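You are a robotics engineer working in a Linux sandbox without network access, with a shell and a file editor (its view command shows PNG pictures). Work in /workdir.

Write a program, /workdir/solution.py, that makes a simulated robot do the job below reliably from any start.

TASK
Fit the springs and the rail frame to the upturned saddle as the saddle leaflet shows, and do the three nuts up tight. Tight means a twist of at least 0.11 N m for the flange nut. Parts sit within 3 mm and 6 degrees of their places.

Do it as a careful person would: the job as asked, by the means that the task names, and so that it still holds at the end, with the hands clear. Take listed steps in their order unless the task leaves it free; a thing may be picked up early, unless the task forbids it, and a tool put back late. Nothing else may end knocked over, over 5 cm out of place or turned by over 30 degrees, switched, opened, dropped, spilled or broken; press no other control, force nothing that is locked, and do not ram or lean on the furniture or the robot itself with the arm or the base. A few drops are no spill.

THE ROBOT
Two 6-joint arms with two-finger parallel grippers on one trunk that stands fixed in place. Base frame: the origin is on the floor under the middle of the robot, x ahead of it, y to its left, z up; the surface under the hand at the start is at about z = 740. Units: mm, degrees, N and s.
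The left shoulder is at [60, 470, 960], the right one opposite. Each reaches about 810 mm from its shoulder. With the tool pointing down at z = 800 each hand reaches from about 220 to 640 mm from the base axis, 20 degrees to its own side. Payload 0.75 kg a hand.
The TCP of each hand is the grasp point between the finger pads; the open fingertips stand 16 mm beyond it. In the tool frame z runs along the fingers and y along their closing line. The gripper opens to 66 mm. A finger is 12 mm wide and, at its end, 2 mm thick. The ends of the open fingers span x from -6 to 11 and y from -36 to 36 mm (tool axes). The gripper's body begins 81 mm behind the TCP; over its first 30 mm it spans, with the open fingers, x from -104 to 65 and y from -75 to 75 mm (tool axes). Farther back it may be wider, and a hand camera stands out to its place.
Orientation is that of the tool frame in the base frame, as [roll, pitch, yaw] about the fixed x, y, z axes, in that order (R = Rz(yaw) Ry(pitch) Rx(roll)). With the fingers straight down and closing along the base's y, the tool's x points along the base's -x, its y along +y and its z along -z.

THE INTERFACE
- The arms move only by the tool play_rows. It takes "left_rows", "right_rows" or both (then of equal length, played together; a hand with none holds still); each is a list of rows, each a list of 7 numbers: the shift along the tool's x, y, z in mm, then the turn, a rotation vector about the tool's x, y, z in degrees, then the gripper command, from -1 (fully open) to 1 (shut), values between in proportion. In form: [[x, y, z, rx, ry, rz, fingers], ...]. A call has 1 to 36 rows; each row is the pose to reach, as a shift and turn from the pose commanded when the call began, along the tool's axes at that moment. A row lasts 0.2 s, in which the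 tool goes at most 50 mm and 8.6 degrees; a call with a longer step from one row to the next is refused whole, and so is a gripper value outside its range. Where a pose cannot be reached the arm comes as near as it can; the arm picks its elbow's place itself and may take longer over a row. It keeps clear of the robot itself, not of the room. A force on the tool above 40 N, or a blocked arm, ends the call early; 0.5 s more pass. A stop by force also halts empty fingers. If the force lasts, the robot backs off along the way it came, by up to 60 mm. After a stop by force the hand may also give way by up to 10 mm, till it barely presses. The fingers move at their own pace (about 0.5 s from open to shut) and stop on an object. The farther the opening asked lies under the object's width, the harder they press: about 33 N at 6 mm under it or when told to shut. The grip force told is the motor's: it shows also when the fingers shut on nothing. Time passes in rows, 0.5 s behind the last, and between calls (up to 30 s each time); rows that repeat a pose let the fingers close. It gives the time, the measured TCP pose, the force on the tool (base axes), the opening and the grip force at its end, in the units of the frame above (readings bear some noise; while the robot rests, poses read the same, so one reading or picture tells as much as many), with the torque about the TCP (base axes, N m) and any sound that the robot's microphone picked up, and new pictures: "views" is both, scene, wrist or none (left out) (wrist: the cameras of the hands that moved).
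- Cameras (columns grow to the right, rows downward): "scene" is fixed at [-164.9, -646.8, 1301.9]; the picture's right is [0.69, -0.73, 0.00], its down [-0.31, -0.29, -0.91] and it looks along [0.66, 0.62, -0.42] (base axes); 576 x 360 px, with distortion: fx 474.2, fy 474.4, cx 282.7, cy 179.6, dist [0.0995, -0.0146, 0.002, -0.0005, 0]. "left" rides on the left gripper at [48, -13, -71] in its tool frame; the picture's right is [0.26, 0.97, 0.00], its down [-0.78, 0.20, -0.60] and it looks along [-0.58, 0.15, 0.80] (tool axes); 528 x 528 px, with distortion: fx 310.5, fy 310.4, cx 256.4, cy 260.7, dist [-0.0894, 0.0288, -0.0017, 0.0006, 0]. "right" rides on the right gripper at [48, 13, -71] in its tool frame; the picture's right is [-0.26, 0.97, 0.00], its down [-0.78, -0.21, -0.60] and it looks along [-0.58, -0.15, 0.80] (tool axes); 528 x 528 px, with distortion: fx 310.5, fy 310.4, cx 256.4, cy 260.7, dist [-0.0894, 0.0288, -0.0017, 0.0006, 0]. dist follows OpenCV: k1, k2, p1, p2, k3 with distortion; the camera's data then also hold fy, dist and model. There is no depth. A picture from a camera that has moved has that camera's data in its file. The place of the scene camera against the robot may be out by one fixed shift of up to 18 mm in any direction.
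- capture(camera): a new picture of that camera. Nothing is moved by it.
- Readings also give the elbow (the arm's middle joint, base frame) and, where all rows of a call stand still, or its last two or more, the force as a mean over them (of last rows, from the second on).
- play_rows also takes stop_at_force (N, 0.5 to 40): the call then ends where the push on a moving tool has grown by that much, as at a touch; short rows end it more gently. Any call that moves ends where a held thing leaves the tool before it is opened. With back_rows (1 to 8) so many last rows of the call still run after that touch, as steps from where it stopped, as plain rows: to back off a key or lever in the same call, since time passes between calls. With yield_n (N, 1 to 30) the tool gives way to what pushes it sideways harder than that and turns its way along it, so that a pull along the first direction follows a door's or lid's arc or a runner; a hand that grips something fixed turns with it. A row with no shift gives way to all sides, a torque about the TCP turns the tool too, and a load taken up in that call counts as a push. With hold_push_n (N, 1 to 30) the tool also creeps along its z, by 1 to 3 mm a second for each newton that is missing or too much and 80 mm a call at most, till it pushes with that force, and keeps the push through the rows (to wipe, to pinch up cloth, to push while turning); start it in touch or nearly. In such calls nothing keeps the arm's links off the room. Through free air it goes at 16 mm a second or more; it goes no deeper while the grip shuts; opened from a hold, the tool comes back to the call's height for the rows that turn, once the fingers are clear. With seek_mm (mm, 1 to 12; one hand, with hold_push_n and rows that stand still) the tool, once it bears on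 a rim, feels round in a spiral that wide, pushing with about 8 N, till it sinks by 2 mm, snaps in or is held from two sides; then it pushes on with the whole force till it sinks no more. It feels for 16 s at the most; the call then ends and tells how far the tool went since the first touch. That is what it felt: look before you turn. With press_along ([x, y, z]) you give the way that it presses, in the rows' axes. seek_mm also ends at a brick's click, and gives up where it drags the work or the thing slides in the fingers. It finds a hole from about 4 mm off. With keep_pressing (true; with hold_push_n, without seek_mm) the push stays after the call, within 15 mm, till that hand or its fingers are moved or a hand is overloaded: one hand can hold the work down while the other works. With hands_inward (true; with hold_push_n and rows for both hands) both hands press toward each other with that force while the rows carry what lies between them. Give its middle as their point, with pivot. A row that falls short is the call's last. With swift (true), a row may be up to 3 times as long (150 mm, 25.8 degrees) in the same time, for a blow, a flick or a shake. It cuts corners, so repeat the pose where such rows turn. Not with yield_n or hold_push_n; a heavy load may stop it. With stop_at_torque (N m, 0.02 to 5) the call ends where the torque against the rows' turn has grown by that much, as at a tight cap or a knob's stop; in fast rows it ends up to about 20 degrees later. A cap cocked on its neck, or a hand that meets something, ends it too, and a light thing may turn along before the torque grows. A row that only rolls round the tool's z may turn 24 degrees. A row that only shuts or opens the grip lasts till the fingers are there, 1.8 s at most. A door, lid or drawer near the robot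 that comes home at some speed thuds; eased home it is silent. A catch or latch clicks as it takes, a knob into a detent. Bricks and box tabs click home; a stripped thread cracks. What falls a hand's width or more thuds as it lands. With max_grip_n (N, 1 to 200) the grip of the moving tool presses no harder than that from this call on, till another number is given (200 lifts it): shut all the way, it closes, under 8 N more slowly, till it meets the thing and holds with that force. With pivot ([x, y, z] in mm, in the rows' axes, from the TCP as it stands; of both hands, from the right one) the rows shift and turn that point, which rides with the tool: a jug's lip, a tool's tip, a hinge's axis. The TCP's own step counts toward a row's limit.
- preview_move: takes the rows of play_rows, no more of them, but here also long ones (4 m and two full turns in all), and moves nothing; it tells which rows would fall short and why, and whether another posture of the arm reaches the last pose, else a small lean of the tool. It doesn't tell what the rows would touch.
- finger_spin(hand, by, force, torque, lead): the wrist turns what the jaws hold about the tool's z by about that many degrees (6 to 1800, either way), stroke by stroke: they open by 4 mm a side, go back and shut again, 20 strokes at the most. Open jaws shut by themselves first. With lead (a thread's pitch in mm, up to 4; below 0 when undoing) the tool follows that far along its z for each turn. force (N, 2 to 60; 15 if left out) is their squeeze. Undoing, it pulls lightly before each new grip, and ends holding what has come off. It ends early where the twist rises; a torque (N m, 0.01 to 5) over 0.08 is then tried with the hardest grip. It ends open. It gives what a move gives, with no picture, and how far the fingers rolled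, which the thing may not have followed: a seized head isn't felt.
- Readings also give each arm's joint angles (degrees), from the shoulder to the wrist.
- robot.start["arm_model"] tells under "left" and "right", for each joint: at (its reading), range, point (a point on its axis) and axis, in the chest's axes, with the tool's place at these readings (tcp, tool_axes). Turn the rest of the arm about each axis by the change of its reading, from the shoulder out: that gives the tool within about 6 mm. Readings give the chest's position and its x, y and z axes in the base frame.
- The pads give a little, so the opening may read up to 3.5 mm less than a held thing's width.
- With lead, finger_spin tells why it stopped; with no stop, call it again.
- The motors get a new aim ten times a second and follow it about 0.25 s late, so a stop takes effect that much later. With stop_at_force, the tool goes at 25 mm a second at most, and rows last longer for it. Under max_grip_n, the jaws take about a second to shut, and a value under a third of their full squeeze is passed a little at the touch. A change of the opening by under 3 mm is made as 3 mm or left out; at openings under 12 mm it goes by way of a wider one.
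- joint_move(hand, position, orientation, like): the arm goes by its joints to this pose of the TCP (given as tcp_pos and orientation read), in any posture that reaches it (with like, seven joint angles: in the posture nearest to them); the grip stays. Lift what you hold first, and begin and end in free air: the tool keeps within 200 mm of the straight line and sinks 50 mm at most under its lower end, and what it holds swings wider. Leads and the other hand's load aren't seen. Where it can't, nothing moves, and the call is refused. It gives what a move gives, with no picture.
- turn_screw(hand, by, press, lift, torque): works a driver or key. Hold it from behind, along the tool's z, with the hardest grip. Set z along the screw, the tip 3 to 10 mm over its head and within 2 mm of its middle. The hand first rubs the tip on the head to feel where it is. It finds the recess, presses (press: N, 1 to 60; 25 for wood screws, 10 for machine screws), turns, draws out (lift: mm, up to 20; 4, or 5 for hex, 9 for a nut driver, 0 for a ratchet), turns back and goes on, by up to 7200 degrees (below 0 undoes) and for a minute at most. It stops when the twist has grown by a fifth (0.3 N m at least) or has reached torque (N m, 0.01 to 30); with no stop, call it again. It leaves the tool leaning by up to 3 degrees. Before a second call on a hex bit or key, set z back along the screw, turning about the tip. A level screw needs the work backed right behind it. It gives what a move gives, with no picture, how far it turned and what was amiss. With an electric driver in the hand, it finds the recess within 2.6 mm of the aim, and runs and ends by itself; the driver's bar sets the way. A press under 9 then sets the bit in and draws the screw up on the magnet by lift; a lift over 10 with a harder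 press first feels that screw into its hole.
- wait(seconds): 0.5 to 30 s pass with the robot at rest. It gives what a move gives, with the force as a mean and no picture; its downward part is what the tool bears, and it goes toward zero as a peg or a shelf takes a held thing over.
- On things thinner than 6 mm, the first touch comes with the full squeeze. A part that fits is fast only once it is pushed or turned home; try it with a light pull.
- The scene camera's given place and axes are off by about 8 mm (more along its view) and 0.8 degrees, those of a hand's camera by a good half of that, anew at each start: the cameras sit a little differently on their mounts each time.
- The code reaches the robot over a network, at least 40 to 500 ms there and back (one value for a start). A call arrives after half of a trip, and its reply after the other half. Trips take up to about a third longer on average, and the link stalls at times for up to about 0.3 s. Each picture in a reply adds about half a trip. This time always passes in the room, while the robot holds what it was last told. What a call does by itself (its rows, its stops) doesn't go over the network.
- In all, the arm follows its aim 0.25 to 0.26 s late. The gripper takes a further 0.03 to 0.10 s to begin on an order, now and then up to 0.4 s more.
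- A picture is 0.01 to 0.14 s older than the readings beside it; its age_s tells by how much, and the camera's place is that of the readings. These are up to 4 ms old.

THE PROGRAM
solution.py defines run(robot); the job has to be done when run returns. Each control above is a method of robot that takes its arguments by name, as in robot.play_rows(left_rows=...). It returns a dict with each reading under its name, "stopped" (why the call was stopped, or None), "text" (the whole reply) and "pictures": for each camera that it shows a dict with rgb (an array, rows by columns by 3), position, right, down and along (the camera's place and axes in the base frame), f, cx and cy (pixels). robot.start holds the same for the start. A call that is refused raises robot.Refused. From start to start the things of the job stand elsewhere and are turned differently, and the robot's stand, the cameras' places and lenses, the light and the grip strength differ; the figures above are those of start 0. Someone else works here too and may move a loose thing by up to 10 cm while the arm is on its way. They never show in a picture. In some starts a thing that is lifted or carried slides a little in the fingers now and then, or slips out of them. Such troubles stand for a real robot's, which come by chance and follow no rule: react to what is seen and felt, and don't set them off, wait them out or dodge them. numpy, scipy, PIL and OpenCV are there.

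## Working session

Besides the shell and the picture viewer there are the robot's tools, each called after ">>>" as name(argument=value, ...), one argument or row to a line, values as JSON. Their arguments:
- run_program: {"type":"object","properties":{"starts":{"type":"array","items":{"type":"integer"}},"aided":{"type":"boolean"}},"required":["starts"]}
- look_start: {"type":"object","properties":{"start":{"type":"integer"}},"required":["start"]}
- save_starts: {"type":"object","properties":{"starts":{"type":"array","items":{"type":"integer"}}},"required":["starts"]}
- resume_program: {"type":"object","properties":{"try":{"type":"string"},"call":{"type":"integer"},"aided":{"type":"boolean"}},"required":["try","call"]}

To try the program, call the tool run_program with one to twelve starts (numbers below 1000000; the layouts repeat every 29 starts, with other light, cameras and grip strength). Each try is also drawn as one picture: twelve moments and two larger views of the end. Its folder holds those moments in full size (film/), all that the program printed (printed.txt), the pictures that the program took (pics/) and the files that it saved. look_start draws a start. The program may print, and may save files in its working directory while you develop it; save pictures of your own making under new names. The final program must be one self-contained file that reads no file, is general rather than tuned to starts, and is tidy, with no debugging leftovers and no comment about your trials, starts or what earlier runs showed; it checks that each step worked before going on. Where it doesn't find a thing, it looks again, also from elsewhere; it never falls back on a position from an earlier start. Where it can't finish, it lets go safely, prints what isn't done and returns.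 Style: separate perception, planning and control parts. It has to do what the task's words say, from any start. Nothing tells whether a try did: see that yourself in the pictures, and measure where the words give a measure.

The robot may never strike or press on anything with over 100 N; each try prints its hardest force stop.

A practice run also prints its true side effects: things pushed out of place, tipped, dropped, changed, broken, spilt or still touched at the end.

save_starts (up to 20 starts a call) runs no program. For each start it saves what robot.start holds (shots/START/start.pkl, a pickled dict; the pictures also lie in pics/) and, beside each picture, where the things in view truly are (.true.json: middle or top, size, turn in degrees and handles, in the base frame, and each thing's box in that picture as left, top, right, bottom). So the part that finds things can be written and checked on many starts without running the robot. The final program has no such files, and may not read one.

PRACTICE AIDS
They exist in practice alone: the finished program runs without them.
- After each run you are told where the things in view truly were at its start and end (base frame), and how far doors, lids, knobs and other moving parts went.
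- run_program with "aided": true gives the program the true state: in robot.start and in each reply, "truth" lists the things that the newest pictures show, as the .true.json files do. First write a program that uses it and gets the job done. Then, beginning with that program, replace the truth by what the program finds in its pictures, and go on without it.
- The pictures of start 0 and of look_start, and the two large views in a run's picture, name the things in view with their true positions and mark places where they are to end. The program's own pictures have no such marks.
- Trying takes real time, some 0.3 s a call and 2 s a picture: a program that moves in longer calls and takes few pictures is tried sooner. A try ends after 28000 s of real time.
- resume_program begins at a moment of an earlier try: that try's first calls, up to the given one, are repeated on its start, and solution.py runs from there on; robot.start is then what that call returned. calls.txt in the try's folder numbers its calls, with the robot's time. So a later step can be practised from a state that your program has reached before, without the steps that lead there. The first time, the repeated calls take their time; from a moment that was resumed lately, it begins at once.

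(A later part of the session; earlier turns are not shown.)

```bash
cd /workdir; cat > tmp/tab.py <<'E'
import json,glob,pickle,sys
import numpy as np
for s in range(40):
    T={}
    for c in ['scene','left','right']:
        for t in json.load(open(f'shots/{s}/pics/000_{c}.true.json'))['things']:
            if 'centre' not in t or 'yaw' not in t: print('   ??',t); continue
            T[(t['name'],tuple(t['centre']))]=t
    b=[t for t in T.values() if t['name']=='saddle board'][0]
    B=np.array(b['centre'])
    out=[]
    for k in sorted(T):
        t=T[k]
        c=np.array(t['centre']); c[:2]-=B[:2]
        if any(w in t['name'] for w in ['coil','nose','rail']):
            out.append(f"{t['name'].split()[0][:3]} {[int(x) for x in c]} y{t['yaw']:.0f} t{t['tilt']}")
        elif s>15 and not any(w in t['name'] for w in ['cup','nut','brace','top','board']): out.append(t['name']+str(c))
        elif 'cup' in t['name'] and (abs(c[0]) not in (95,20) or c[1] not in (190,330)): out.append('CUP'+str(c))
        elif 'nut' in t['name'] and (abs(c[0]) not in (75,) ): out.append('NUT'+str(c))
    print(s,B[:2],b['yaw'],' | '.join(out))
E
python3 tmp/tab.py
```

```text
0 [480.  10.] -90.0 lar [-179, 228, 770] y24 t0 | lar [116, 137, 779] y-131 t0 | rai [-80, -267, 764] y131 t10 | sma [129, -47, 769] y-138 t0
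1 [480. -90.] -90.0 lar [-173, 17, 770] y-26 t0 | lar [19, 258, 779] y99 t0 | rai [-115, -272, 763] y-75 t12 | sma [-172, 269, 760] y61 t0
2 [480. -90.] -90.0 lar [-170, 158, 770] y-90 t0 | lar [-20, 260, 779] y-90 t0 | rai [-87, -293, 764] y-86 t10 | sma [-132, 387, 760] y52 t0
3 [480.  60.] -90.0 lar [-167, 383, 770] y91 t0 | lar [-20, 260, 779] y-90 t0 | rai [-55, -259, 773] y-98 t16 | sma [-179, -33, 751] y-90 t90
4 [480. -90.] -90.0 lar [-175, 153, 770] y-152 t0 | lar [-20, 260, 779] y-90 t0 | rai [-81, -243, 764] y-174 t10 | sma [141, -70, 769] y-157 t0
5 [530.  60.] -90.0 lar [-174, 82, 770] y74 t0 | lar [-37, 398, 770] y64 t0 | rai [-71, -269, 763] y48 t12 | sma [125, 44, 769] y84 t0
6 [480. -90.] -90.0 lar [-180, 232, 770] y-4 t0 | lar [-176, 34, 770] y-98 t0 | rai [-84, -233, 762] y16 t12 | sma [-153, 391, 760] y-116 t0
7 [530.  10.] -90.0 lar [-176, 213, 770] y103 t0 | lar [-95, 260, 779] y-90 t0 | rai [-48, -276, 764] y177 t10 | sma [-47, 248, 769] y170 t0
8 [480.  10.] -90.0 lar [-12, 391, 770] y-83 t0 | lar [125, 294, 779] y117 t0 | rai [-119, -275, 763] y84 t12 | sma [131, 61, 769] y-168 t0
9 [480. -90.] -90.0 lar [-176, -46, 770] y164 t0 | lar [-171, 297, 770] y24 t0 | rai [-40, -251, 782] y-90 t0 | sma [-172, 127, 760] y124 t0
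10 [430. -40.] -90.0 lar [-135, 393, 770] y177 t0 | lar [-65, 258, 779] y46 t0 | rai [-72, -306, 761] y36 t13 | sma [127, -62, 769] y-159 t0
11 [480.  10.] -90.0 lar [-20, 260, 779] y-90 t0 | lar [120, 347, 779] y4 t0 | rai [-40, -251, 782] y-90 t0 | sma [120, 146, 769] y172 t0
12 [430. -40.] -90.0 lar [-172, 165, 770] y134 t0 | lar [136, 62, 779] y-142 t0 | rai [-86, -265, 764] y-78 t11 | sma [133, 287, 769] y158 t0
13 [480. -90.] -90.0 lar [-178, 241, 770] y-178 t0 | lar [-175, 368, 770] y-43 t0 | rai [-75, -330, 761] y78 t13 | sma [132, 21, 769] y-145 t0
14 [ 430. -140.] -90.0 lar [-36, 393, 770] y-91 t0 | lar [34, 391, 770] y81 t0 | rai [-65, -303, 764] y-6 t10 | sma [-156, 398, 760] y-121 t0
15 [480.  10.] -90.0 lar [-175, 344, 770] y-154 t0 | lar [-84, 397, 770] y119 t0 | rai [-40, -251, 782] y-90 t0 | sma [113, 89, 769] y-2 t0
   ?? {'name': 'orange t-shirt', 'centre': [737.0, -85.0, 766.0], 'corners': [[603.0, -92.0, 769.0], [772.0, -199.0, 743.0], [886.0, -72.0, 748.0], [703.0, 39.0, 746.0]], 'top_z': 820.0, 'own_corners': [[714.0, -30.0, 746.0], [761.0, -55.0, 742.0], [703.0, -94.0, 741.0], [883.0, -83.0, 747.0]], 'lies_open': 0.2, 'neck': [775.0, -124.0, 742.0], 'box': [359, 163, 409, 199]}
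   ?? {'name': 'orange t-shirt', 'centre': [737.0, -85.0, 766.0], 'corners': [[603.0, -92.0, 769.0], [772.0, -199.0, 743.0], [886.0, -72.0, 748.0], [703.0, 39.0, 746.0]], 'top_z': 820.0, 'own_corners': [[714.0, -30.0, 746.0], [761.0, -55.0, 742.0], [703.0, -94.0, 741.0], [883.0, -83.0, 747.0]], 'lies_open': 0.2, 'neck': [775.0, -124.0, 742.0], 'box': [45, 293, 169, 398]}
   ?? {'name': 'orange t-shirt', 'centre': [737.0, -85.0, 766.0], 'corners': [[603.0, -92.0, 769.0], [772.0, -199.0, 743.0], [886.0, -72.0, 748.0], [703.0, 39.0, 746.0]], 'top_z': 820.0, 'own_corners': [[714.0, -30.0, 746.0], [761.0, -55.0, 742.0], [703.0, -94.0, 741.0], [883.0, -83.0, 747.0]], 'lies_open': 0.2, 'neck': [775.0, -124.0, 742.0], 'box': [314, 282, 447, 407]}
16 [ 430. -140.] -90.0 lar [-177, 48, 770] y-54 t0 | lar [-151, 394, 774] y-86 t14 | rai [-73, -343, 763] y-12 t12 | saddle leaflet[ 270. -275.  873.] | sma [-171, 263, 760] y-41 t0
17 [480.  10.] -90.0 folded orange t-shirt[295. 282. 771.] | lar [-172, 46, 774] y111 t15 | lar [15, 259, 779] y116 t0 | rai [-62, -277, 769] y-70 t12 | sma [140, 109, 769] y7 t0
18 [ 430. -140.] -90.0 lar [-175, 204, 774] y-41 t14 | lar [115, 68, 779] y-36 t0 | rai [-68, -291, 763] y-30 t11 | saddle leaflet[ 270. -275.  873.] | sma [-140, 393, 760] y-49 t0
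19 [430. -40.] -90.0 folded orange t-shirt[295. 282. 771.] | folded orange t-shirt[300. 289. 750.] | lar [-172, 225, 770] y-44 t0 | lar [-20, 258, 779] y-21 t0 | rai [-52, -273, 764] y104 t10 | sma [33, 173, 769] y-20 t0
20 [480. -90.] -90.0 lar [-177, 124, 770] y147 t0 | lar [-175, 267, 770] y-63 t0 | rai [-56, -341, 763] y-180 t12 | sma [44, 396, 760] y121 t0
21 [ 480. -140.] -90.0 lar [-178, 55, 770] y37 t0 | lar [-163, 388, 770] y160 t0 | rai [-40, -251, 782] y-90 t0 | sma [-8, 394, 760] y-29 t0
22 [480. -90.] -90.0 lar [-127, 397, 770] y111 t0 | lar [114, -12, 779] y176 t0 | rai [-96, -299, 762] y-12 t13 | sma [118, -63, 769] y-107 t0
23 [430. -90.] -90.0 lar [-93, 270, 779] y-83 t0 | lar [125, 54, 779] y-133 t0 | rai [-40, -251, 782] y-90 t0 | sma [128, 253, 769] y35 t0
24 [480.  10.] -90.0 lar [-180, 20, 770] y-67 t0 | lar [-114, 395, 770] y26 t0 | rai [-56, -280, 764] y6 t10 | sma [127, 190, 769] y5 t0
25 [ 480. -140.] -90.0 lar [132, 131, 779] y-149 t0 | lar [135, 334, 779] y104 t0 | rai [-61, -329, 764] y-174 t10 | sma [-182, 382, 751] y-128 t90
26 [480. -90.] -90.0 folded orange t-shirt[295. 282. 771.] | lar [-156, 393, 770] y155 t0 | lar [128, 44, 779] y15 t0 | rai [-57, -304, 764] y-107 t10 | sma [-174, 142, 760] y-86 t0
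27 [ 430. -140.] -90.0 lar [-149, 178, 779] y95 t0 | lar [137, 181, 779] y-96 t0 | rai [-86, -293, 764] y-121 t10 | sma [-62, 397, 760] y13 t0
28 [480. -90.] -90.0 lar [-173, 379, 774] y74 t14 | lar [121, 214, 779] y167 t0 | rai [-69, -263, 764] y-176 t10 | saddle leaflet[ 270. -275.  873.] | sma [-148, 278, 769] y-75 t0
29 [480.  10.] -90.0 lar [-179, 228, 770] y24 t0 | lar [116, 137, 779] y-131 t0 | rai [-80, -267, 764] y131 t10 | sma [129, -47, 769] y-138 t0
30 [480. -90.] -90.0 lar [-173, 17, 770] y-26 t0 | lar [19, 258, 779] y99 t0 | rai [-115, -272, 763] y-75 t12 | sma [-172, 269, 760] y61 t0
31 [480. -90.] -90.0 lar [-170, 158, 770] y-90 t0 | lar [-20, 260, 779] y-90 t0 | rai [-87, -293, 764] y-86 t10 | sma [-132, 387, 760] y52 t0
32 [480.  60.] -90.0 lar [-167, 383, 770] y91 t0 | lar [-20, 260, 779] y-90 t0 | rai [-55, -259, 773] y-98 t16 | sma [-179, -33, 751] y-90 t90
33 [480. -90.] -90.0 lar [-175, 153, 770] y-152 t0 | lar [-20, 260, 779] y-90 t0 | rai [-81, -243, 764] y-174 t10 | sma [141, -70, 769] y-157 t0
34 [530.  60.] -90.0 lar [-174, 82, 770] y74 t0 | lar [-37, 398, 770] y64 t0 | rai [-71, -269, 763] y48 t12
35 [480. -90.] -90.0 lar [-180, 232, 770] y-4 t0 | lar [-176, 34, 770] y-98 t0 | rai [-84, -233, 762] y16 t12 | sma [-153, 391, 760] y-116 t0
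36 [530.  10.] -90.0 lar [-176, 213, 770] y103 t0 | lar [-95, 260, 779] y-90 t0 | rai [-48, -276, 764] y177 t10 | sma [-47, 248, 769] y170 t0
37 [480.  10.] -90.0 lar [-12, 391, 770] y-83 t0 | lar [125, 294, 779] y117 t0 | rai [-119, -276, 763] y84 t12 | sma [131, 61, 769] y-168 t0
38 [480. -90.] -90.0 lar [-176, -46, 770] y164 t0 | lar [-171, 297, 770] y24 t0 | rai [-40, -251, 782] y-90 t0 | sma [-172, 127, 760] y124 t0
39 [430. -40.] -90.0 lar [-135, 393, 770] y177 t0 | lar [-65, 258, 779] y46 t0 | rai [-72, -306, 761] y36 t13 | saddle leaflet[ 270. -275.  873.] | sma [127, -62, 769] y-159 t0
```

View /workdir/runs/003_start9/pics/000_right.png

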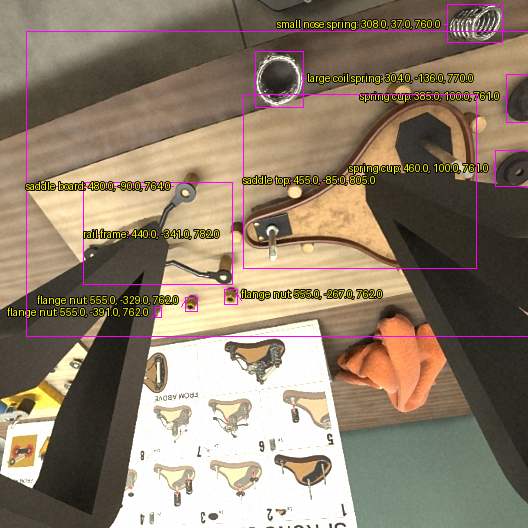

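```bash
cd /workdir; mkdir -p dev; cat > dev/base.py <<'E'
import numpy as np, cv2, pickle, time, os, sys
from scipy.spatial.transform import Rotation as Rot

def rpy(a): return Rot.from_euler('xyz', a, degrees=True).as_matrix()
def rv(v): return Rot.from_rotvec(v, degrees=True).as_matrix()
def torv(R): return Rot.from_matrix(R).as_rotvec(degrees=True)
DOWN = np.diag([-1., 1., -1.])
def Rz(a): return rv([0,0,a])
def Ry(a): return rv([0,a,0])
def Rx(a): return rv([a,0,0])
LOG=[]
class Arm:
    def __init__(s, robot, side):
        s.robot=robot; s.side=side; s.grip=-1
        s.take(robot.start); s.cp=s.p.copy(); s.cR=s.R.copy()
    def take(s, r):
        s.r=r; s.p=np.array(r[s.side+'_tcp_pos'],float); s.R=rpy(r[s.side+'_orientation'])
    def rows(s,p,R,grip,step=40,ang=7,hold=0):
        d=s.cR.T@(np.array(p,float)-s.cp); w=torv(s.cR.T@R)
        n=int(max(1,np.ceil(np.linalg.norm(d)/step),np.ceil(np.linalg.norm(w)/ang)))
        rows=[list(d*k/n)+list(w*k/n)+[grip] for k in range(1,n+1)]
        return rows+[rows[-1]]*hold
    def go(s,p=None,R=None,grip=None,step=40,ang=7,hold=0,**kw):
        p=s.cp if p is None else np.array(p,float); R=s.cR if R is None else R
        if grip is not None: s.grip=grip
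        rows=s.rows(p,R,s.grip,step,ang,hold)
        r=s.robot.play_rows(**{s.side+'_rows':[[float(x) for x in q] for q in rows]},**kw)
        s.take(r); s.cp=p.copy(); s.cR=R.copy()
        print(f"{s.side} t={r['time']:.1f} cmd {np.round(p,1)} err {np.round(s.p-p,1)} rot {np.round(torv(s.R@R.T),1)} F {r[s.side+'_force']} T {r[s.side+'_torque']} op {r[s.side+'_opening']} gf {r[s.side+'_grasp_force']} stop {r['stopped']}")
        LOG.append(r)
        return r
    def snap(s,tag=''):
        r=s.robot.capture(camera=s.side); r['tag']=tag; LOG.append(r); return r
def dump():
    pickle.dump(LOG,open('log.pkl','wb'))
E
cat dev/base.py > solution.py; cat >> solution.py <<'E'
def run(robot):
    print(os.getcwd(), os.listdir('.'), dir(robot), os.cpu_count())
    L=Arm(robot,'left'); R=Arm(robot,'right')
    t=time.time()
    r=R.go([480,-260,960],DOWN)
    print(r['text'])
    for y,z in [(-200,930),(-330,930),(-200,860),(-330,860)]:
        R.go([600,y,z],Ry(-40)@DOWN)
        r=R.snap()
    print(r['text'], r.keys())
    R.go([480,-260,960],DOWN)
    R.go([380,-250,880],DOWN); R.snap()
    R.go([555,-229,800],DOWN); R.snap()
    R.go([455,-90,900],DOWN); R.snap()
    R.go([400,-200,1000],DOWN)
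    L.go([385,200,800],DOWN); L.snap()
    L.go([385,340,800],DOWN); L.snap()
    L.go([550,295,800],DOWN); L.snap()
    L.go([450,200,900],DOWN); L.snap()
    L.go([395,95,900],DOWN); L.snap()
    print(time.time()-t)
    dump()
E
```

```text
(no output)
```

>>> run_program(
  starts=[0],
  aided=true,
)

```text
start 0: the program ran to its end; ended at 25 s after 27 calls; force stops 0; side effects: none; picture: runs/004_start0/film.png
truly, at the start (base frame, mm): spring cup middle [385.0, 200.0, 761.0], turned -90.0 degrees; spring cup middle [385.0, 340.0, 757.0], turned -90.0 degrees; large coil spring middle [301.0, 238.0, 770.0], turned 24.0 degrees; spring cup middle [460.0, 200.0, 761.0], turned -90.0 degrees; spring cup middle [460.0, 340.0, 757.0], turned -90.0 degrees; large coil spring middle [596.0, 147.0, 779.0], turned -131.0 degrees; small nose spring middle [609.0, -37.0, 769.0], turned -138.0 degrees; rail frame middle [400.0, -257.0, 764.0], turned 131.0 degrees; cross brace middle [550.0, 295.0, 760.0], turned -90.0 degrees; flange nut middle [555.0, -167.0, 762.0], turned -90.0 degrees; flange nut middle [555.0, -229.0, 762.0], turned -90.0 degrees; flange nut middle [555.0, -291.0, 762.0], turned -90.0 degrees; saddle top middle [455.0, 15.0, 805.0], turned -90.0 degrees; saddle board middle [480.0, 10.0, 764.0], turned -90.0 degrees
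truly, at the end (base frame, mm): spring cup middle [385.0, 200.0, 761.0], turned -90.0 degrees; spring cup middle [385.0, 340.0, 757.0], turned -90.0 degrees; large coil spring middle [301.0, 238.0, 770.0], turned 24.0 degrees; spring cup middle [460.0, 200.0, 761.0], turned -90.0 degrees; spring cup middle [460.0, 340.0, 757.0], turned -90.0 degrees; large coil spring middle [596.0, 147.0, 779.0], turned -131.0 degrees; rail frame middle [400.0, -257.0, 764.0], turned 131.0 degrees; cross brace middle [550.0, 295.0, 760.0], turned -90.0 degrees; flange nut middle [555.0, -167.0, 762.0], turned -90.0 degrees; flange nut middle [555.0, -229.0, 762.0], turned -90.0 degrees; flange nut middle [555.0, -291.0, 762.0], turned -90.0 degrees; saddle top middle [455.0, 15.0, 805.0], turned -90.0 degrees; saddle board middle [480.0, 10.0, 764.0], turned -90.0 degrees; saddle leaflet middle [750.0, -265.0, 873.0], turned -90.0 degrees; orange t-shirt middle [787.0, 65.0, 766.0], its own corners (two of the hem, then the upper outer ends) [[764.0, 120.0, 746.0], [811.0, 95.0, 742.0], [753.0, 56.0, 741.0], [933.0, 67.0, 747.0]], the middle of its top edge [825.0, 26.0, 742.0], 20% lying open; cage nut middle [590.0, -515.0, 761.0], turned -90.0 degrees
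n: [179.9, -0.4, 179.7]
right_force: [-9.6, -4.6, -0.7]
right_torque: [-0.19, 0.14, 0.02]
right_opening: 66.1
right_grasp_force: 0.0
right_joint angles: [26.2, 22.9, 0.0, 77.0, 0.3, 80.5, 26.4]
right_elbow: [214.1, -394.1, 1213.1]
right joints allow a turn about the tool's z of: [140.0, -200.0]
chest position: [-0.1, -0.2, 960.0]
chest axes: [[1.0, 0.0, 0.0], [0.0, 1.0, 0.0], [0.0, 0.0, 1.0]]
right t=3.6 cmd [ 600. -200.  930.] err [-2.4 -1.9  1.4] rot [ 0.6  0.8 -0.4] F [-7.1, -4.5, 1.8] T [-0.04, 0.16, -0.1] op 66.1 gf 0.0 stop None
right t=5.1 cmd [ 600. -330.  930.] err [ -0.9  -1.9 -10.9] rot [ 0.2  1.3 -0.3] F [11.5, 4.0, -2.9] T [-0.13, 0.12, -0.05] op 66.1 gf 0.0 stop None
right t=6.6 cmd [ 600. -200.  860.] err [-2.5 -0.8  1.7] rot [0.6 0.5 0.1] F [-8.7, -5.2, 1.6] T [0.22, -0.04, 0.08] op 66.1 gf 0.0 stop None
right t=8.2 cmd [ 600. -330.  860.] err [-2.2  0.  -8.7] rot [ 0.2  1.3 -0.3] F [10.1, 4.6, -5.8] T [-0.17, 0.08, -0.05] op 66.1 gf 0.0 stop None
taken dict_keys(['stopped', 'text', 'taken', 'truth', 'pictures', 'tag'])
right t=10.1 cmd [ 480. -260.  960.] err [-1.6 -1.5 -2.4] rot [0.3 0.2 0.1] F [-5.0, -2.6, -2.6] T [0.0, -0.16, 0.02] op 66.1 gf 0.1 stop None
right t=11.4 cmd [ 380. -250.  880.] err [ 2.   1.2 -2.8] rot [0.1 0.6 0.2] F [9.3, 5.7, -3.1] T [-0.06, 0.11, 0.06] op 66.1 gf 0.1 stop None
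right t=13.2 cmd [ 555. -229.  800.] err [-1.7  0.2 -0.1] rot [0.4 0.1 0.1] F [-11.3, -5.1, 1.2] T [0.03, -0.17, 0.01] op 66.1 gf 0.0 stop None
right t=14.9 cmd [455. -90. 900.] err [ -3.7   0.7 -13.8] rot [-0.7  1.3  0.5] F [1.4, 3.1, -5.3] T [0.16, -0.05, 0.0] op 66.1 gf 0.2 stop None
right t=16.4 cmd [ 400. -200. 1000.] err [ 1.9  1.9 -4.4] rot [ 0.2  0.2 -0. ] F [8.3, 8.5, 0.9] T [0.07, -0.13, -0.04] op 66.1 gf 0.0 stop None
left t=18.2 cmd [385. 200. 800.] err [ 1.  -0.4  4.4] rot [ 0.1  0.1 -0.3] F [-3.0, 1.6, 2.9] T [0.17, 0.13, -0.05] op 66.1 gf 0.0 stop None
left t=19.7 cmd [385. 340. 800.] err [ 1.3 -0.1 -2.8] rot [ 0.1  0.9 -0.1] F [6.4, -2.9, -4.4] T [0.12, 0.17, -0.05] op 66.1 gf 0.1 stop None
left t=21.4 cmd [550. 295. 800.] err [-2.  -2.3 -0.7] rot [-0.2  0.4 -0.2] F [-10.3, 3.3, 1.8] T [-0.01, -0.16, 0.0] op 66.1 gf 0.0 stop None
left t=23.2 cmd [450. 200. 900.] err [ 2.2 -2.8 -8.9] rot [ 0.3  0.7 -0.2] F [9.7, -7.1, -2.7] T [-0.16, -0.14, 0.04] op 66.1 gf 0.1 stop None
left t=24.6 cmd [395.  95. 900.] err [-0.9  0.4 -0.5] rot [ 0.1 -0.  -0.3] F [-7.6, 8.5, -1.6] T [-0.23, -0.08, 0.01] op 66.1 gf 0.2 stop None
24.888739585876465
```

```bash
cd /workdir; ls runs/004_start0 runs/004_start0/*/; head -c 1800 runs/004_start0/printed.txt; cat runs/004_start0/calls.txt | head
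```

```text
runs/004_start0:
calls.txt
film
film.png
log.pkl
pics
printed.txt
solution.py

runs/004_start0/film/:
00_0s.png
01_0s.png
02_5s.png
03_5s.png
04_11s.png
05_11s.png
06_18s.png
07_18s.png
08_23s.png
09_23s.png
10_25s.png
11_25s.png

runs/004_start0/pics/:
000_left.json
000_left.png
000_right.json
000_right.png
000_scene.json
000_scene.png
003_right.json
003_right.png
006_right.json
006_right.png
008_right.json
008_right.png
010_right.json
010_right.png
014_right.json
014_right.png
016_right.json
016_right.png
018_right.json
018_right.png
022_left.json
022_left.png
024_left.json
024_left.png
026_left.json
026_left.png
029_left.json
029_left.png
031_left.json
031_left.png
/workdir/runs/004_start0 ['.link', 'solution.py', 'printed.txt', 'pics'] ['Refused', '__class__', '__copy__', '__deepcopy__', '__delattr__', '__dict__', '__dir__', '__doc__', '__eq__', '__firstlineno__', '__format__', '__ge__', '__getattr__', '__getattribute__', '__getstate__', '__gt__', '__hash__', '__init__', '__init_subclass__', '__le__', '__lt__', '__module__', '__ne__', '__new__', '__reduce__', '__reduce_ex__', '__repr__', '__setattr__', '__sizeof__', '__static_attributes__', '__str__', '__subclasshook__', '__weakref__', '_answer', '_n', 'start'] 2
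right t=1.8 cmd [ 480. -260.  960.] err [-2.8 -3.1  1.8] rot [ 0.1  0.4 -0.3] F [-9.6, -4.6, -0.7] T [-0.19, 0.14, 0.02] op 66.1 gf 0.0 stop None
time: 1.8
left_tcp_pos: [355.5, 219.4, 1016.0]
left_orientation: [179.4, -0.6, 179.9]
left_force: [-1.0, 0.9, -0.6]
left_torque: [-0.12, -0.18, -0.02]
left_opening: 66.1
left_grasp_force: 0.0
left_joint angles: [40.3, 6.4, 0.0, 90.4, 0.0, 84.1, 40.1]
left_elbow: [131.1, 410.0, 1251.2]
right_tcp_pos: [477.2, -263.1, 961.8]
right_orientation: [179.9, -0.4, 179.7]
right_force: [-9.6, -4.6, -0.7]
right_torque: [-0.19, 0.14, 0.02]
right_opening: 66.1
right_grasp_force: 0.0
right_joint angles: [26.2, 22.9, 0.0, 77.0, 0.3, 80.5, 26.4]
right_elbow: [214.1, -394.1, 1213.1]
right joints allow a turn about the tool's z of: [140.0, -200.0]
chest position: [-0.1, -0.2, 960.0]
chest axes: [[1.0, 0.0, 0.0], [0.0, 1.0, 0.0], [0.0, 0.0, 1.0]]
right t=3.6 cmd [ 600. -200.  930.] err [-2.4 -1.9  1.4] rot [ 0.6  0.8 -0.4] F [-7.1, -4.5, 1.8] T [-0.04, 0.16, -0.1] op 66.1 gf 0.0 stop None
right t=5.1 cmd [ 600. -330.  930.] err [ -0.9  -1.9 -10.9] rot [ 0.2  1.3 -0.3] F [11.5, 4.0, -2.9] T [-0.13, 0.12, -0.05] op 66.1 gf 0.0 stop None
right t=6.6 cmd [ 600. -200.  860.] err [-2.5 -0.8  1.7] rot [0.1 1.8 s play_rows
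2 3.6 s play_rows
3 3.6 s capture
4 5.1 s play_rows
5 5.2 s capture
6 6.6 s play_rows
7 6.7 s capture
8 8.2 s play_rows
9 8.2 s capture
10 10.1 s play_rows
```

```bash
cd /workdir; cat > dev/sheet.py <<'E'
import sys
from PIL import Image, ImageDraw
def sheet(files,out,cols=2,scale=1.0,rot=0,crop=None,labels=None):
    ims=[Image.open(f).convert('RGB') if isinstance(f,str) else Image.fromarray(f) for f in files]
    if crop: ims=[i.crop(crop) for i in ims]
    if rot: ims=[i.rotate(rot,expand=True) for i in ims]
    ims=[i.resize((int(i.width*scale),int(i.height*scale)),Image.LANCZOS) for i in ims]
    w=max(i.width for i in ims);h=max(i.height for i in ims)
    W=Image.new('RGB',(w*cols,h*((len(ims)+cols-1)//cols)))
    for k,i in enumerate(ims):
        if labels: ImageDraw.Draw(i).text((3,3),str(labels[k]),fill=(255,255,0))
        W.paste(i,(w*(k%cols),h*(k//cols)))
    W.save(out)
E
python3 -c "
import sys; sys.path.insert(0,'dev')
from sheet import *
p='runs/004_start0/pics/'
sheet([p+f'{n:03d}_right.png' for n in (3,6,8,10)],'tmp/a.png',2,1.6,180)
sheet([p+f'{n:03d}_right.png' for n in (14,16,18)]+[p+f'{n:03d}_left.png' for n in (22,24,26,29,31)],'tmp/b.png',3,1.1)
"
```

```text
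(no output)
```

View /workdir/tmp/a.png

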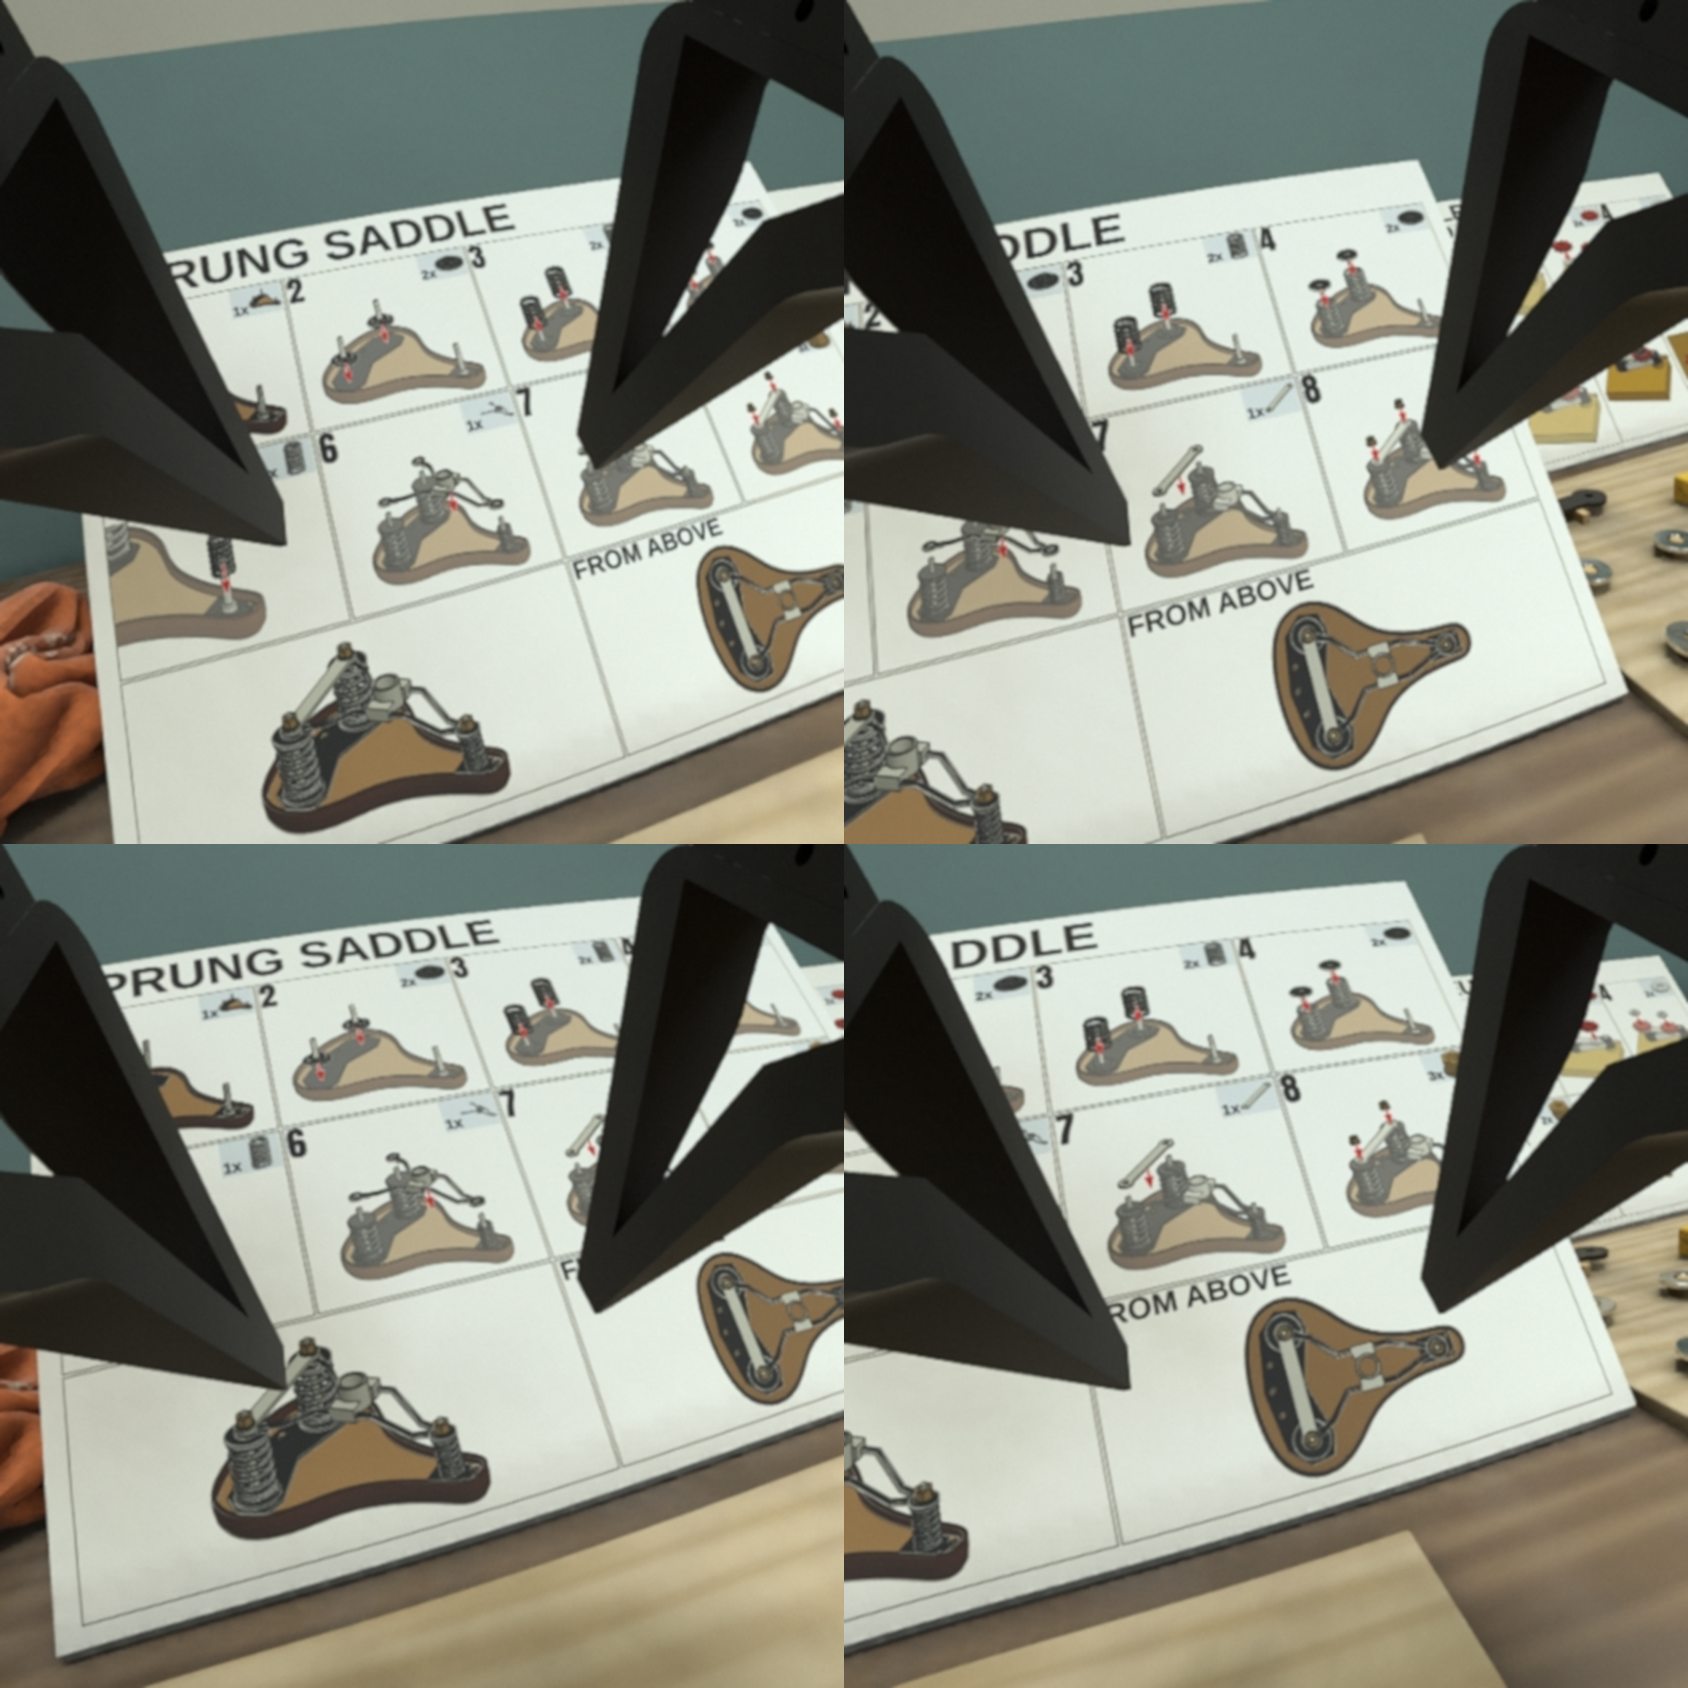

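View /workdir/tmp/b.png

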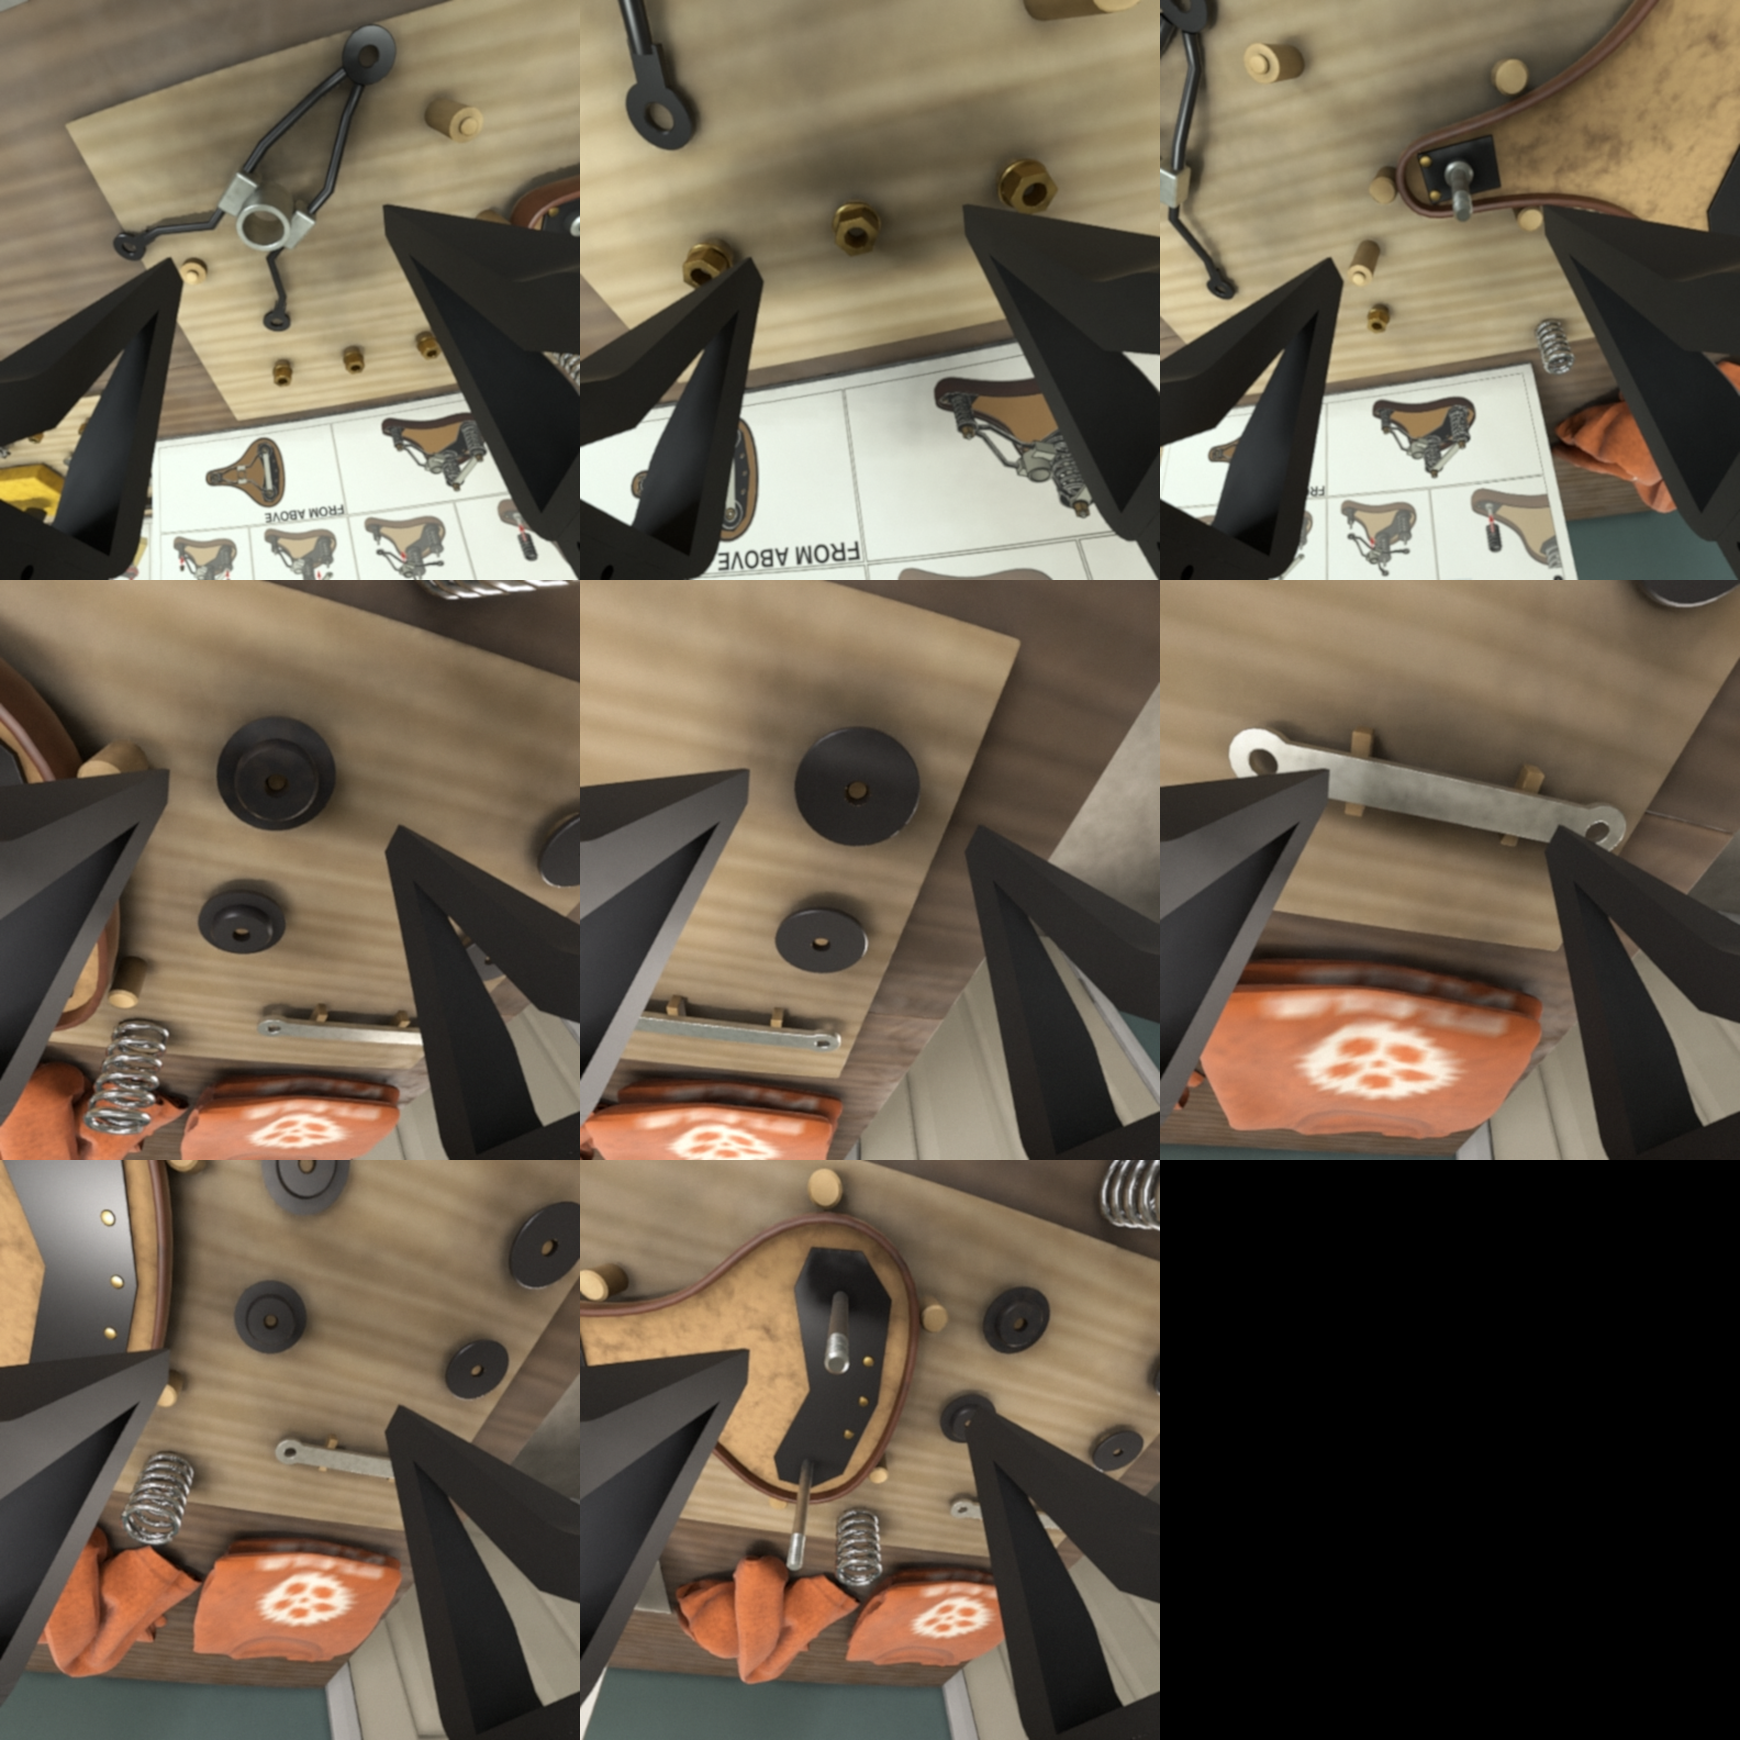

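```bash
cd /workdir; cat > dev/kin.py <<'E'
import numpy as np
from scipy.spatial.transform import Rotation as Rot
def rpy(a): return Rot.from_euler('xyz', a, degrees=True).as_matrix()
def rv(v): return cv2.Rodrigues(np.radians(np.asarray(v,float)))[0]
def torv(R): return Rot.from_matrix(R).as_rotvec(degrees=True)
import cv2
J=[0,1,3,4,5,6]
class Kin:
    def __init__(s,start,side):
        m=start['arm_model'][side]
        c=np.array([0,0,960.])
        s.at=np.array(m['at'])[J]; s.rng=np.array(m['range'])[J]
        s.pt=np.array(m['point'])[J]+c; s.ax=np.array(m['axis'],float)[J]; s.ax/=np.linalg.norm(s.ax,axis=1)[:,None]
        s.tcp=np.array(m['tcp'])+c
        A=np.array(m['tool_axes']).T; u,_,v=np.linalg.svd(A); s.R0=u@v
    def fk(s,q,full=False):
        R=np.eye(3); t=np.zeros(3); P=[];A=[]
        for i in range(6):
            P.append(R@s.pt[i]+t); A.append(R@s.ax[i])
            Q=rv(s.ax[i]*(q[i]-s.at[i]))
            t=t+R@(s.pt[i]-Q@s.pt[i]); R=R@Q
        p=R@s.tcp+t; Rt=R@s.R0
        return (p,Rt,np.array(P),np.array(A)) if full else (p,Rt)
    def jac(s,q):
        p,R,P,A=s.fk(q,True)
        return p,R,np.vstack([np.cross(A,p-P).T*np.pi/180,A.T])
    def ik(s,p,R,q):
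        q=np.array(q,float)
        for _ in range(50):
            pp,RR,Jm=s.jac(q)
            e=np.r_[p-pp,torv(R@RR.T)]
            if np.abs(e).max()<1e-4: break
            d=np.linalg.solve(Jm.T@Jm+1e-4*np.eye(6),Jm.T@e)
            q+=d*min(1,15/np.abs(d).max())
        return q
E
cat > solution.py <<'E'
import sys; sys.path.insert(0,'/workdir/dev')
from base import *
from kin import Kin,J
np.set_printoptions(precision=2,suppress=True,linewidth=200)
def run(robot):
    A=Arm(robot,'left'); K=Kin(robot.start,'left')
    def rep(tag=''):
        q0=np.array(A.r['left_joint angles'])[J]
        qm=K.ik(A.p,A.R,q0); qc=K.ik(A.cp,A.cR,q0)
        print('   ',tag,'qc',qc,'qm-qc',qm-qc,'chk',np.abs(qm-q0).max().round(2))
    P=np.array([420,120,920.])
    A.go(P,DOWN); rep()
    for k in range(3):
        A.take(robot.wait(seconds=1)); rep('wait')
    for d in [(0,0,2)]*8+[(0,0,-2)]*10+[(1.5,0,0)]*6+[(-1.5,0,0)]*8+[(0,1.5,0)]*6+[(0,-1.5,0)]*8:
        A.go(A.cp+d); rep()
    for d in [(0,0,30),(0,0,-30),(30,0,0),(-30,0,0),(0,30,0),(0,-30,0)]:
        for st in (40,3):
            A.go(P+d); A.go(P,step=st); rep(f'from {d} {st}')
    dump()
E
```

```text
(no output)
```

>>> run_program(
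  starts=[0],
)

```text
start 0: the program ran to its end; ended at 73 s after 74 calls; force stops 0; side effects: none; picture: runs/005_start0/film.png
truly, at the start (base frame, mm): spring cup middle [385.0, 200.0, 761.0], turned -90.0 degrees; spring cup middle [385.0, 340.0, 757.0], turned -90.0 degrees; large coil spring middle [301.0, 238.0, 770.0], turned 24.0 degrees; spring cup middle [460.0, 200.0, 761.0], turned -90.0 degrees; spring cup middle [460.0, 340.0, 757.0], turned -90.0 degrees; large coil spring middle [596.0, 147.0, 779.0], turned -131.0 degrees; small nose spring middle [609.0, -37.0, 769.0], turned -138.0 degrees; rail frame middle [400.0, -257.0, 764.0], turned 131.0 degrees; cross brace middle [550.0, 295.0, 760.0], turned -90.0 degrees; flange nut middle [555.0, -167.0, 762.0], turned -90.0 degrees; flange nut middle [555.0, -229.0, 762.0], turned -90.0 degrees; flange nut middle [555.0, -291.0, 762.0], turned -90.0 degrees; saddle top middle [455.0, 15.0, 805.0], turned -90.0 degrees; saddle board middle [480.0, 10.0, 764.0], turned -90.0 degrees
truly, at the end (base frame, mm): spring cup middle [385.0, 200.0, 761.0], turned -90.0 degrees; spring cup middle [385.0, 340.0, 757.0], turned -90.0 degrees; large coil spring middle [301.0, 238.0, 770.0], turned 24.0 degrees; spring cup middle [460.0, 200.0, 761.0], turned -90.0 degrees; spring cup middle [460.0, 340.0, 757.0], turned -90.0 degrees; large coil spring middle [596.0, 147.0, 779.0], turned -131.0 degrees; small nose spring middle [609.0, -37.0, 769.0], turned -138.0 degrees; rail frame middle [400.0, -257.0, 764.0], turned 131.0 degrees; cross brace middle [550.0, 295.0, 760.0], turned -90.0 degrees; flange nut middle [555.0, -167.0, 762.0], turned -90.0 degrees; flange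 nut middle [555.0, -229.0, 762.0], turned -90.0 degrees; flange nut middle [555.0, -291.0, 762.0], turned -90.0 degrees; saddle top middle [455.0, 15.0, 805.0], turned -90.0 degrees; saddle board middle [480.0, 10.0, 764.0], turned -90.0 degrees; orange t-shirt middle [787.0, 65.0, 766.0], its own corners (two of the hem, then the upper outer ends) [[764.0, 120.0, 746.0], [811.0, 95.0, 742.0], [753.0, 56.0, 741.0], [933.0, 67.0, 747.0]], the middle of its top edge [825.0, 26.0, 742.0], 20% lying open; folded orange t-shirt middle [775.0, 292.0, 771.0], turned -89.0 degrees
, 0) 3 qc [44.2  31.87 70.36  0.04 77.81 44.14] qm-qc [-0.33  1.4  -0.4   0.05  0.21 -0.34] chk 0.08
left t=58.5 cmd [390. 120. 920.] err [ 0.4  0.  -7.5] rot [ 0.7  0.6 -0.3] F [10.0, -9.3, -1.2] T [0.19, 0.14, 0.01] op 66.1 gf 0.0 stop None
left t=59.3 cmd [420. 120. 920.] err [0.2 1.5 0.4] rot [-0.1 -0.1  0.2] F [-7.7, 8.1, -1.3] T [-0.2, -0.12, 0.03] op 66.1 gf 0.1 stop None
    from (-30, 0, 0) 40 qc [44.2  31.87 70.36  0.04 77.81 44.14] qm-qc [-0.14 -0.32  0.46  0.   -0.29  0.06] chk 0.05
left t=60.1 cmd [390. 120. 920.] err [ 0.3 -1.8 -7.9] rot [ 0.7  0.7 -0.3] F [9.6, -9.9, -0.7] T [0.13, 0.12, -0.02] op 66.1 gf 0.1 stop None
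left t=62.6 cmd [420. 120. 920.] err [-1.1 -0.8  1.8] rot [-0.1 -0.1 -0.1] F [-9.1, 8.4, -0.9] T [-0.18, -0.19, 0.01] op 66.1 gf 0.1 stop None
    from (-30, 0, 0) 3 qc [44.2  31.87 70.36  0.04 77.81 44.14] qm-qc [ 0.15 -0.24  0.05  0.    0.04  0.05] chk 0.07
left t=63.4 cmd [420. 150. 920.] err [ 0.9 -0.4 -7.7] rot [0.6 0.7 0.2] F [10.0, -9.9, -0.5] T [0.13, 0.14, 0.04] op 66.1 gf 0.1 stop None
left t=64.2 cmd [420. 120. 920.] err [-1.8  1.7  1. ] rot [-0.1 -0.1 -0.3] F [-9.0, 8.3, -1.2] T [-0.12, -0.18, -0.04] op 66.1 gf 0.0 stop None
    from (0, 30, 0) 40 qc [44.2  31.87 70.36  0.04 77.81 44.14] qm-qc [ 0.   -0.68  0.96  0.   -0.43 -0.3 ] chk 0.04
left t=65.0 cmd [420. 150. 920.] err [-0.1  1.1 -8.7] rot [0.6 0.7 0.2] F [9.3, -9.0, -1.0] T [0.15, 0.17, 0.02] op 66.1 gf 0.2 stop None
left t=67.6 cmd [420. 120. 920.] err [0.4 2.6 0.9] rot [-0.1 -0.1 -0. ] F [-9.8, 9.1, -1.2] T [-0.16, -0.19, -0.05] op 66.1 gf 0.0 stop None
    from (0, 30, 0) 3 qc [44.2  31.87 70.36  0.04 77.81 44.14] qm-qc [-0.25 -0.47  0.63  0.   -0.3  -0.25] chk 0.05
left t=68.4 cmd [420.  90. 920.] err [-2.   1.5  0.6] rot [-0.1 -0.1 -0.3] F [-8.6, 9.2, -2.2] T [-0.15, -0.19, 0.0] op 66.1 gf 0.0 stop None
left t=69.2 cmd [420. 120. 920.] err [ 1.2  0.  -9.4] rot [0.8 0.8 0.2] F [11.5, -10.1, -0.7] T [0.12, 0.18, 0.04] op 66.1 gf 0.0 stop None
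    from (0, -30, 0) 40 qc [44.2  31.87 70.36  0.04 77.81 44.14] qm-qc [-0.09  1.48 -0.7  -0.01  0.35  0.11] chk 0.06
left t=70.0 cmd [420.  90. 920.] err [-2.5 -0.2 -0.7] rot [-0.1 -0.1 -0.3] F [-8.0, 9.3, -1.5] T [-0.13, -0.18, -0.02] op 66.1 gf 0.0 stop None
left t=72.5 cmd [420. 120. 920.] err [-0.8 -2.1 -9.5] rot [ 0.8  0.9 -0. ] F [12.1, -12.0, 0.2] T [0.17, 0.19, -0.01] op 66.1 gf 0.1 stop None
    from (0, -30, 0) 3 qc [44.2  31.87 70.36  0.04 77.81 44.14] qm-qc [ 0.21  1.54 -0.8   0.06  0.45  0.19] chk 0.1
```

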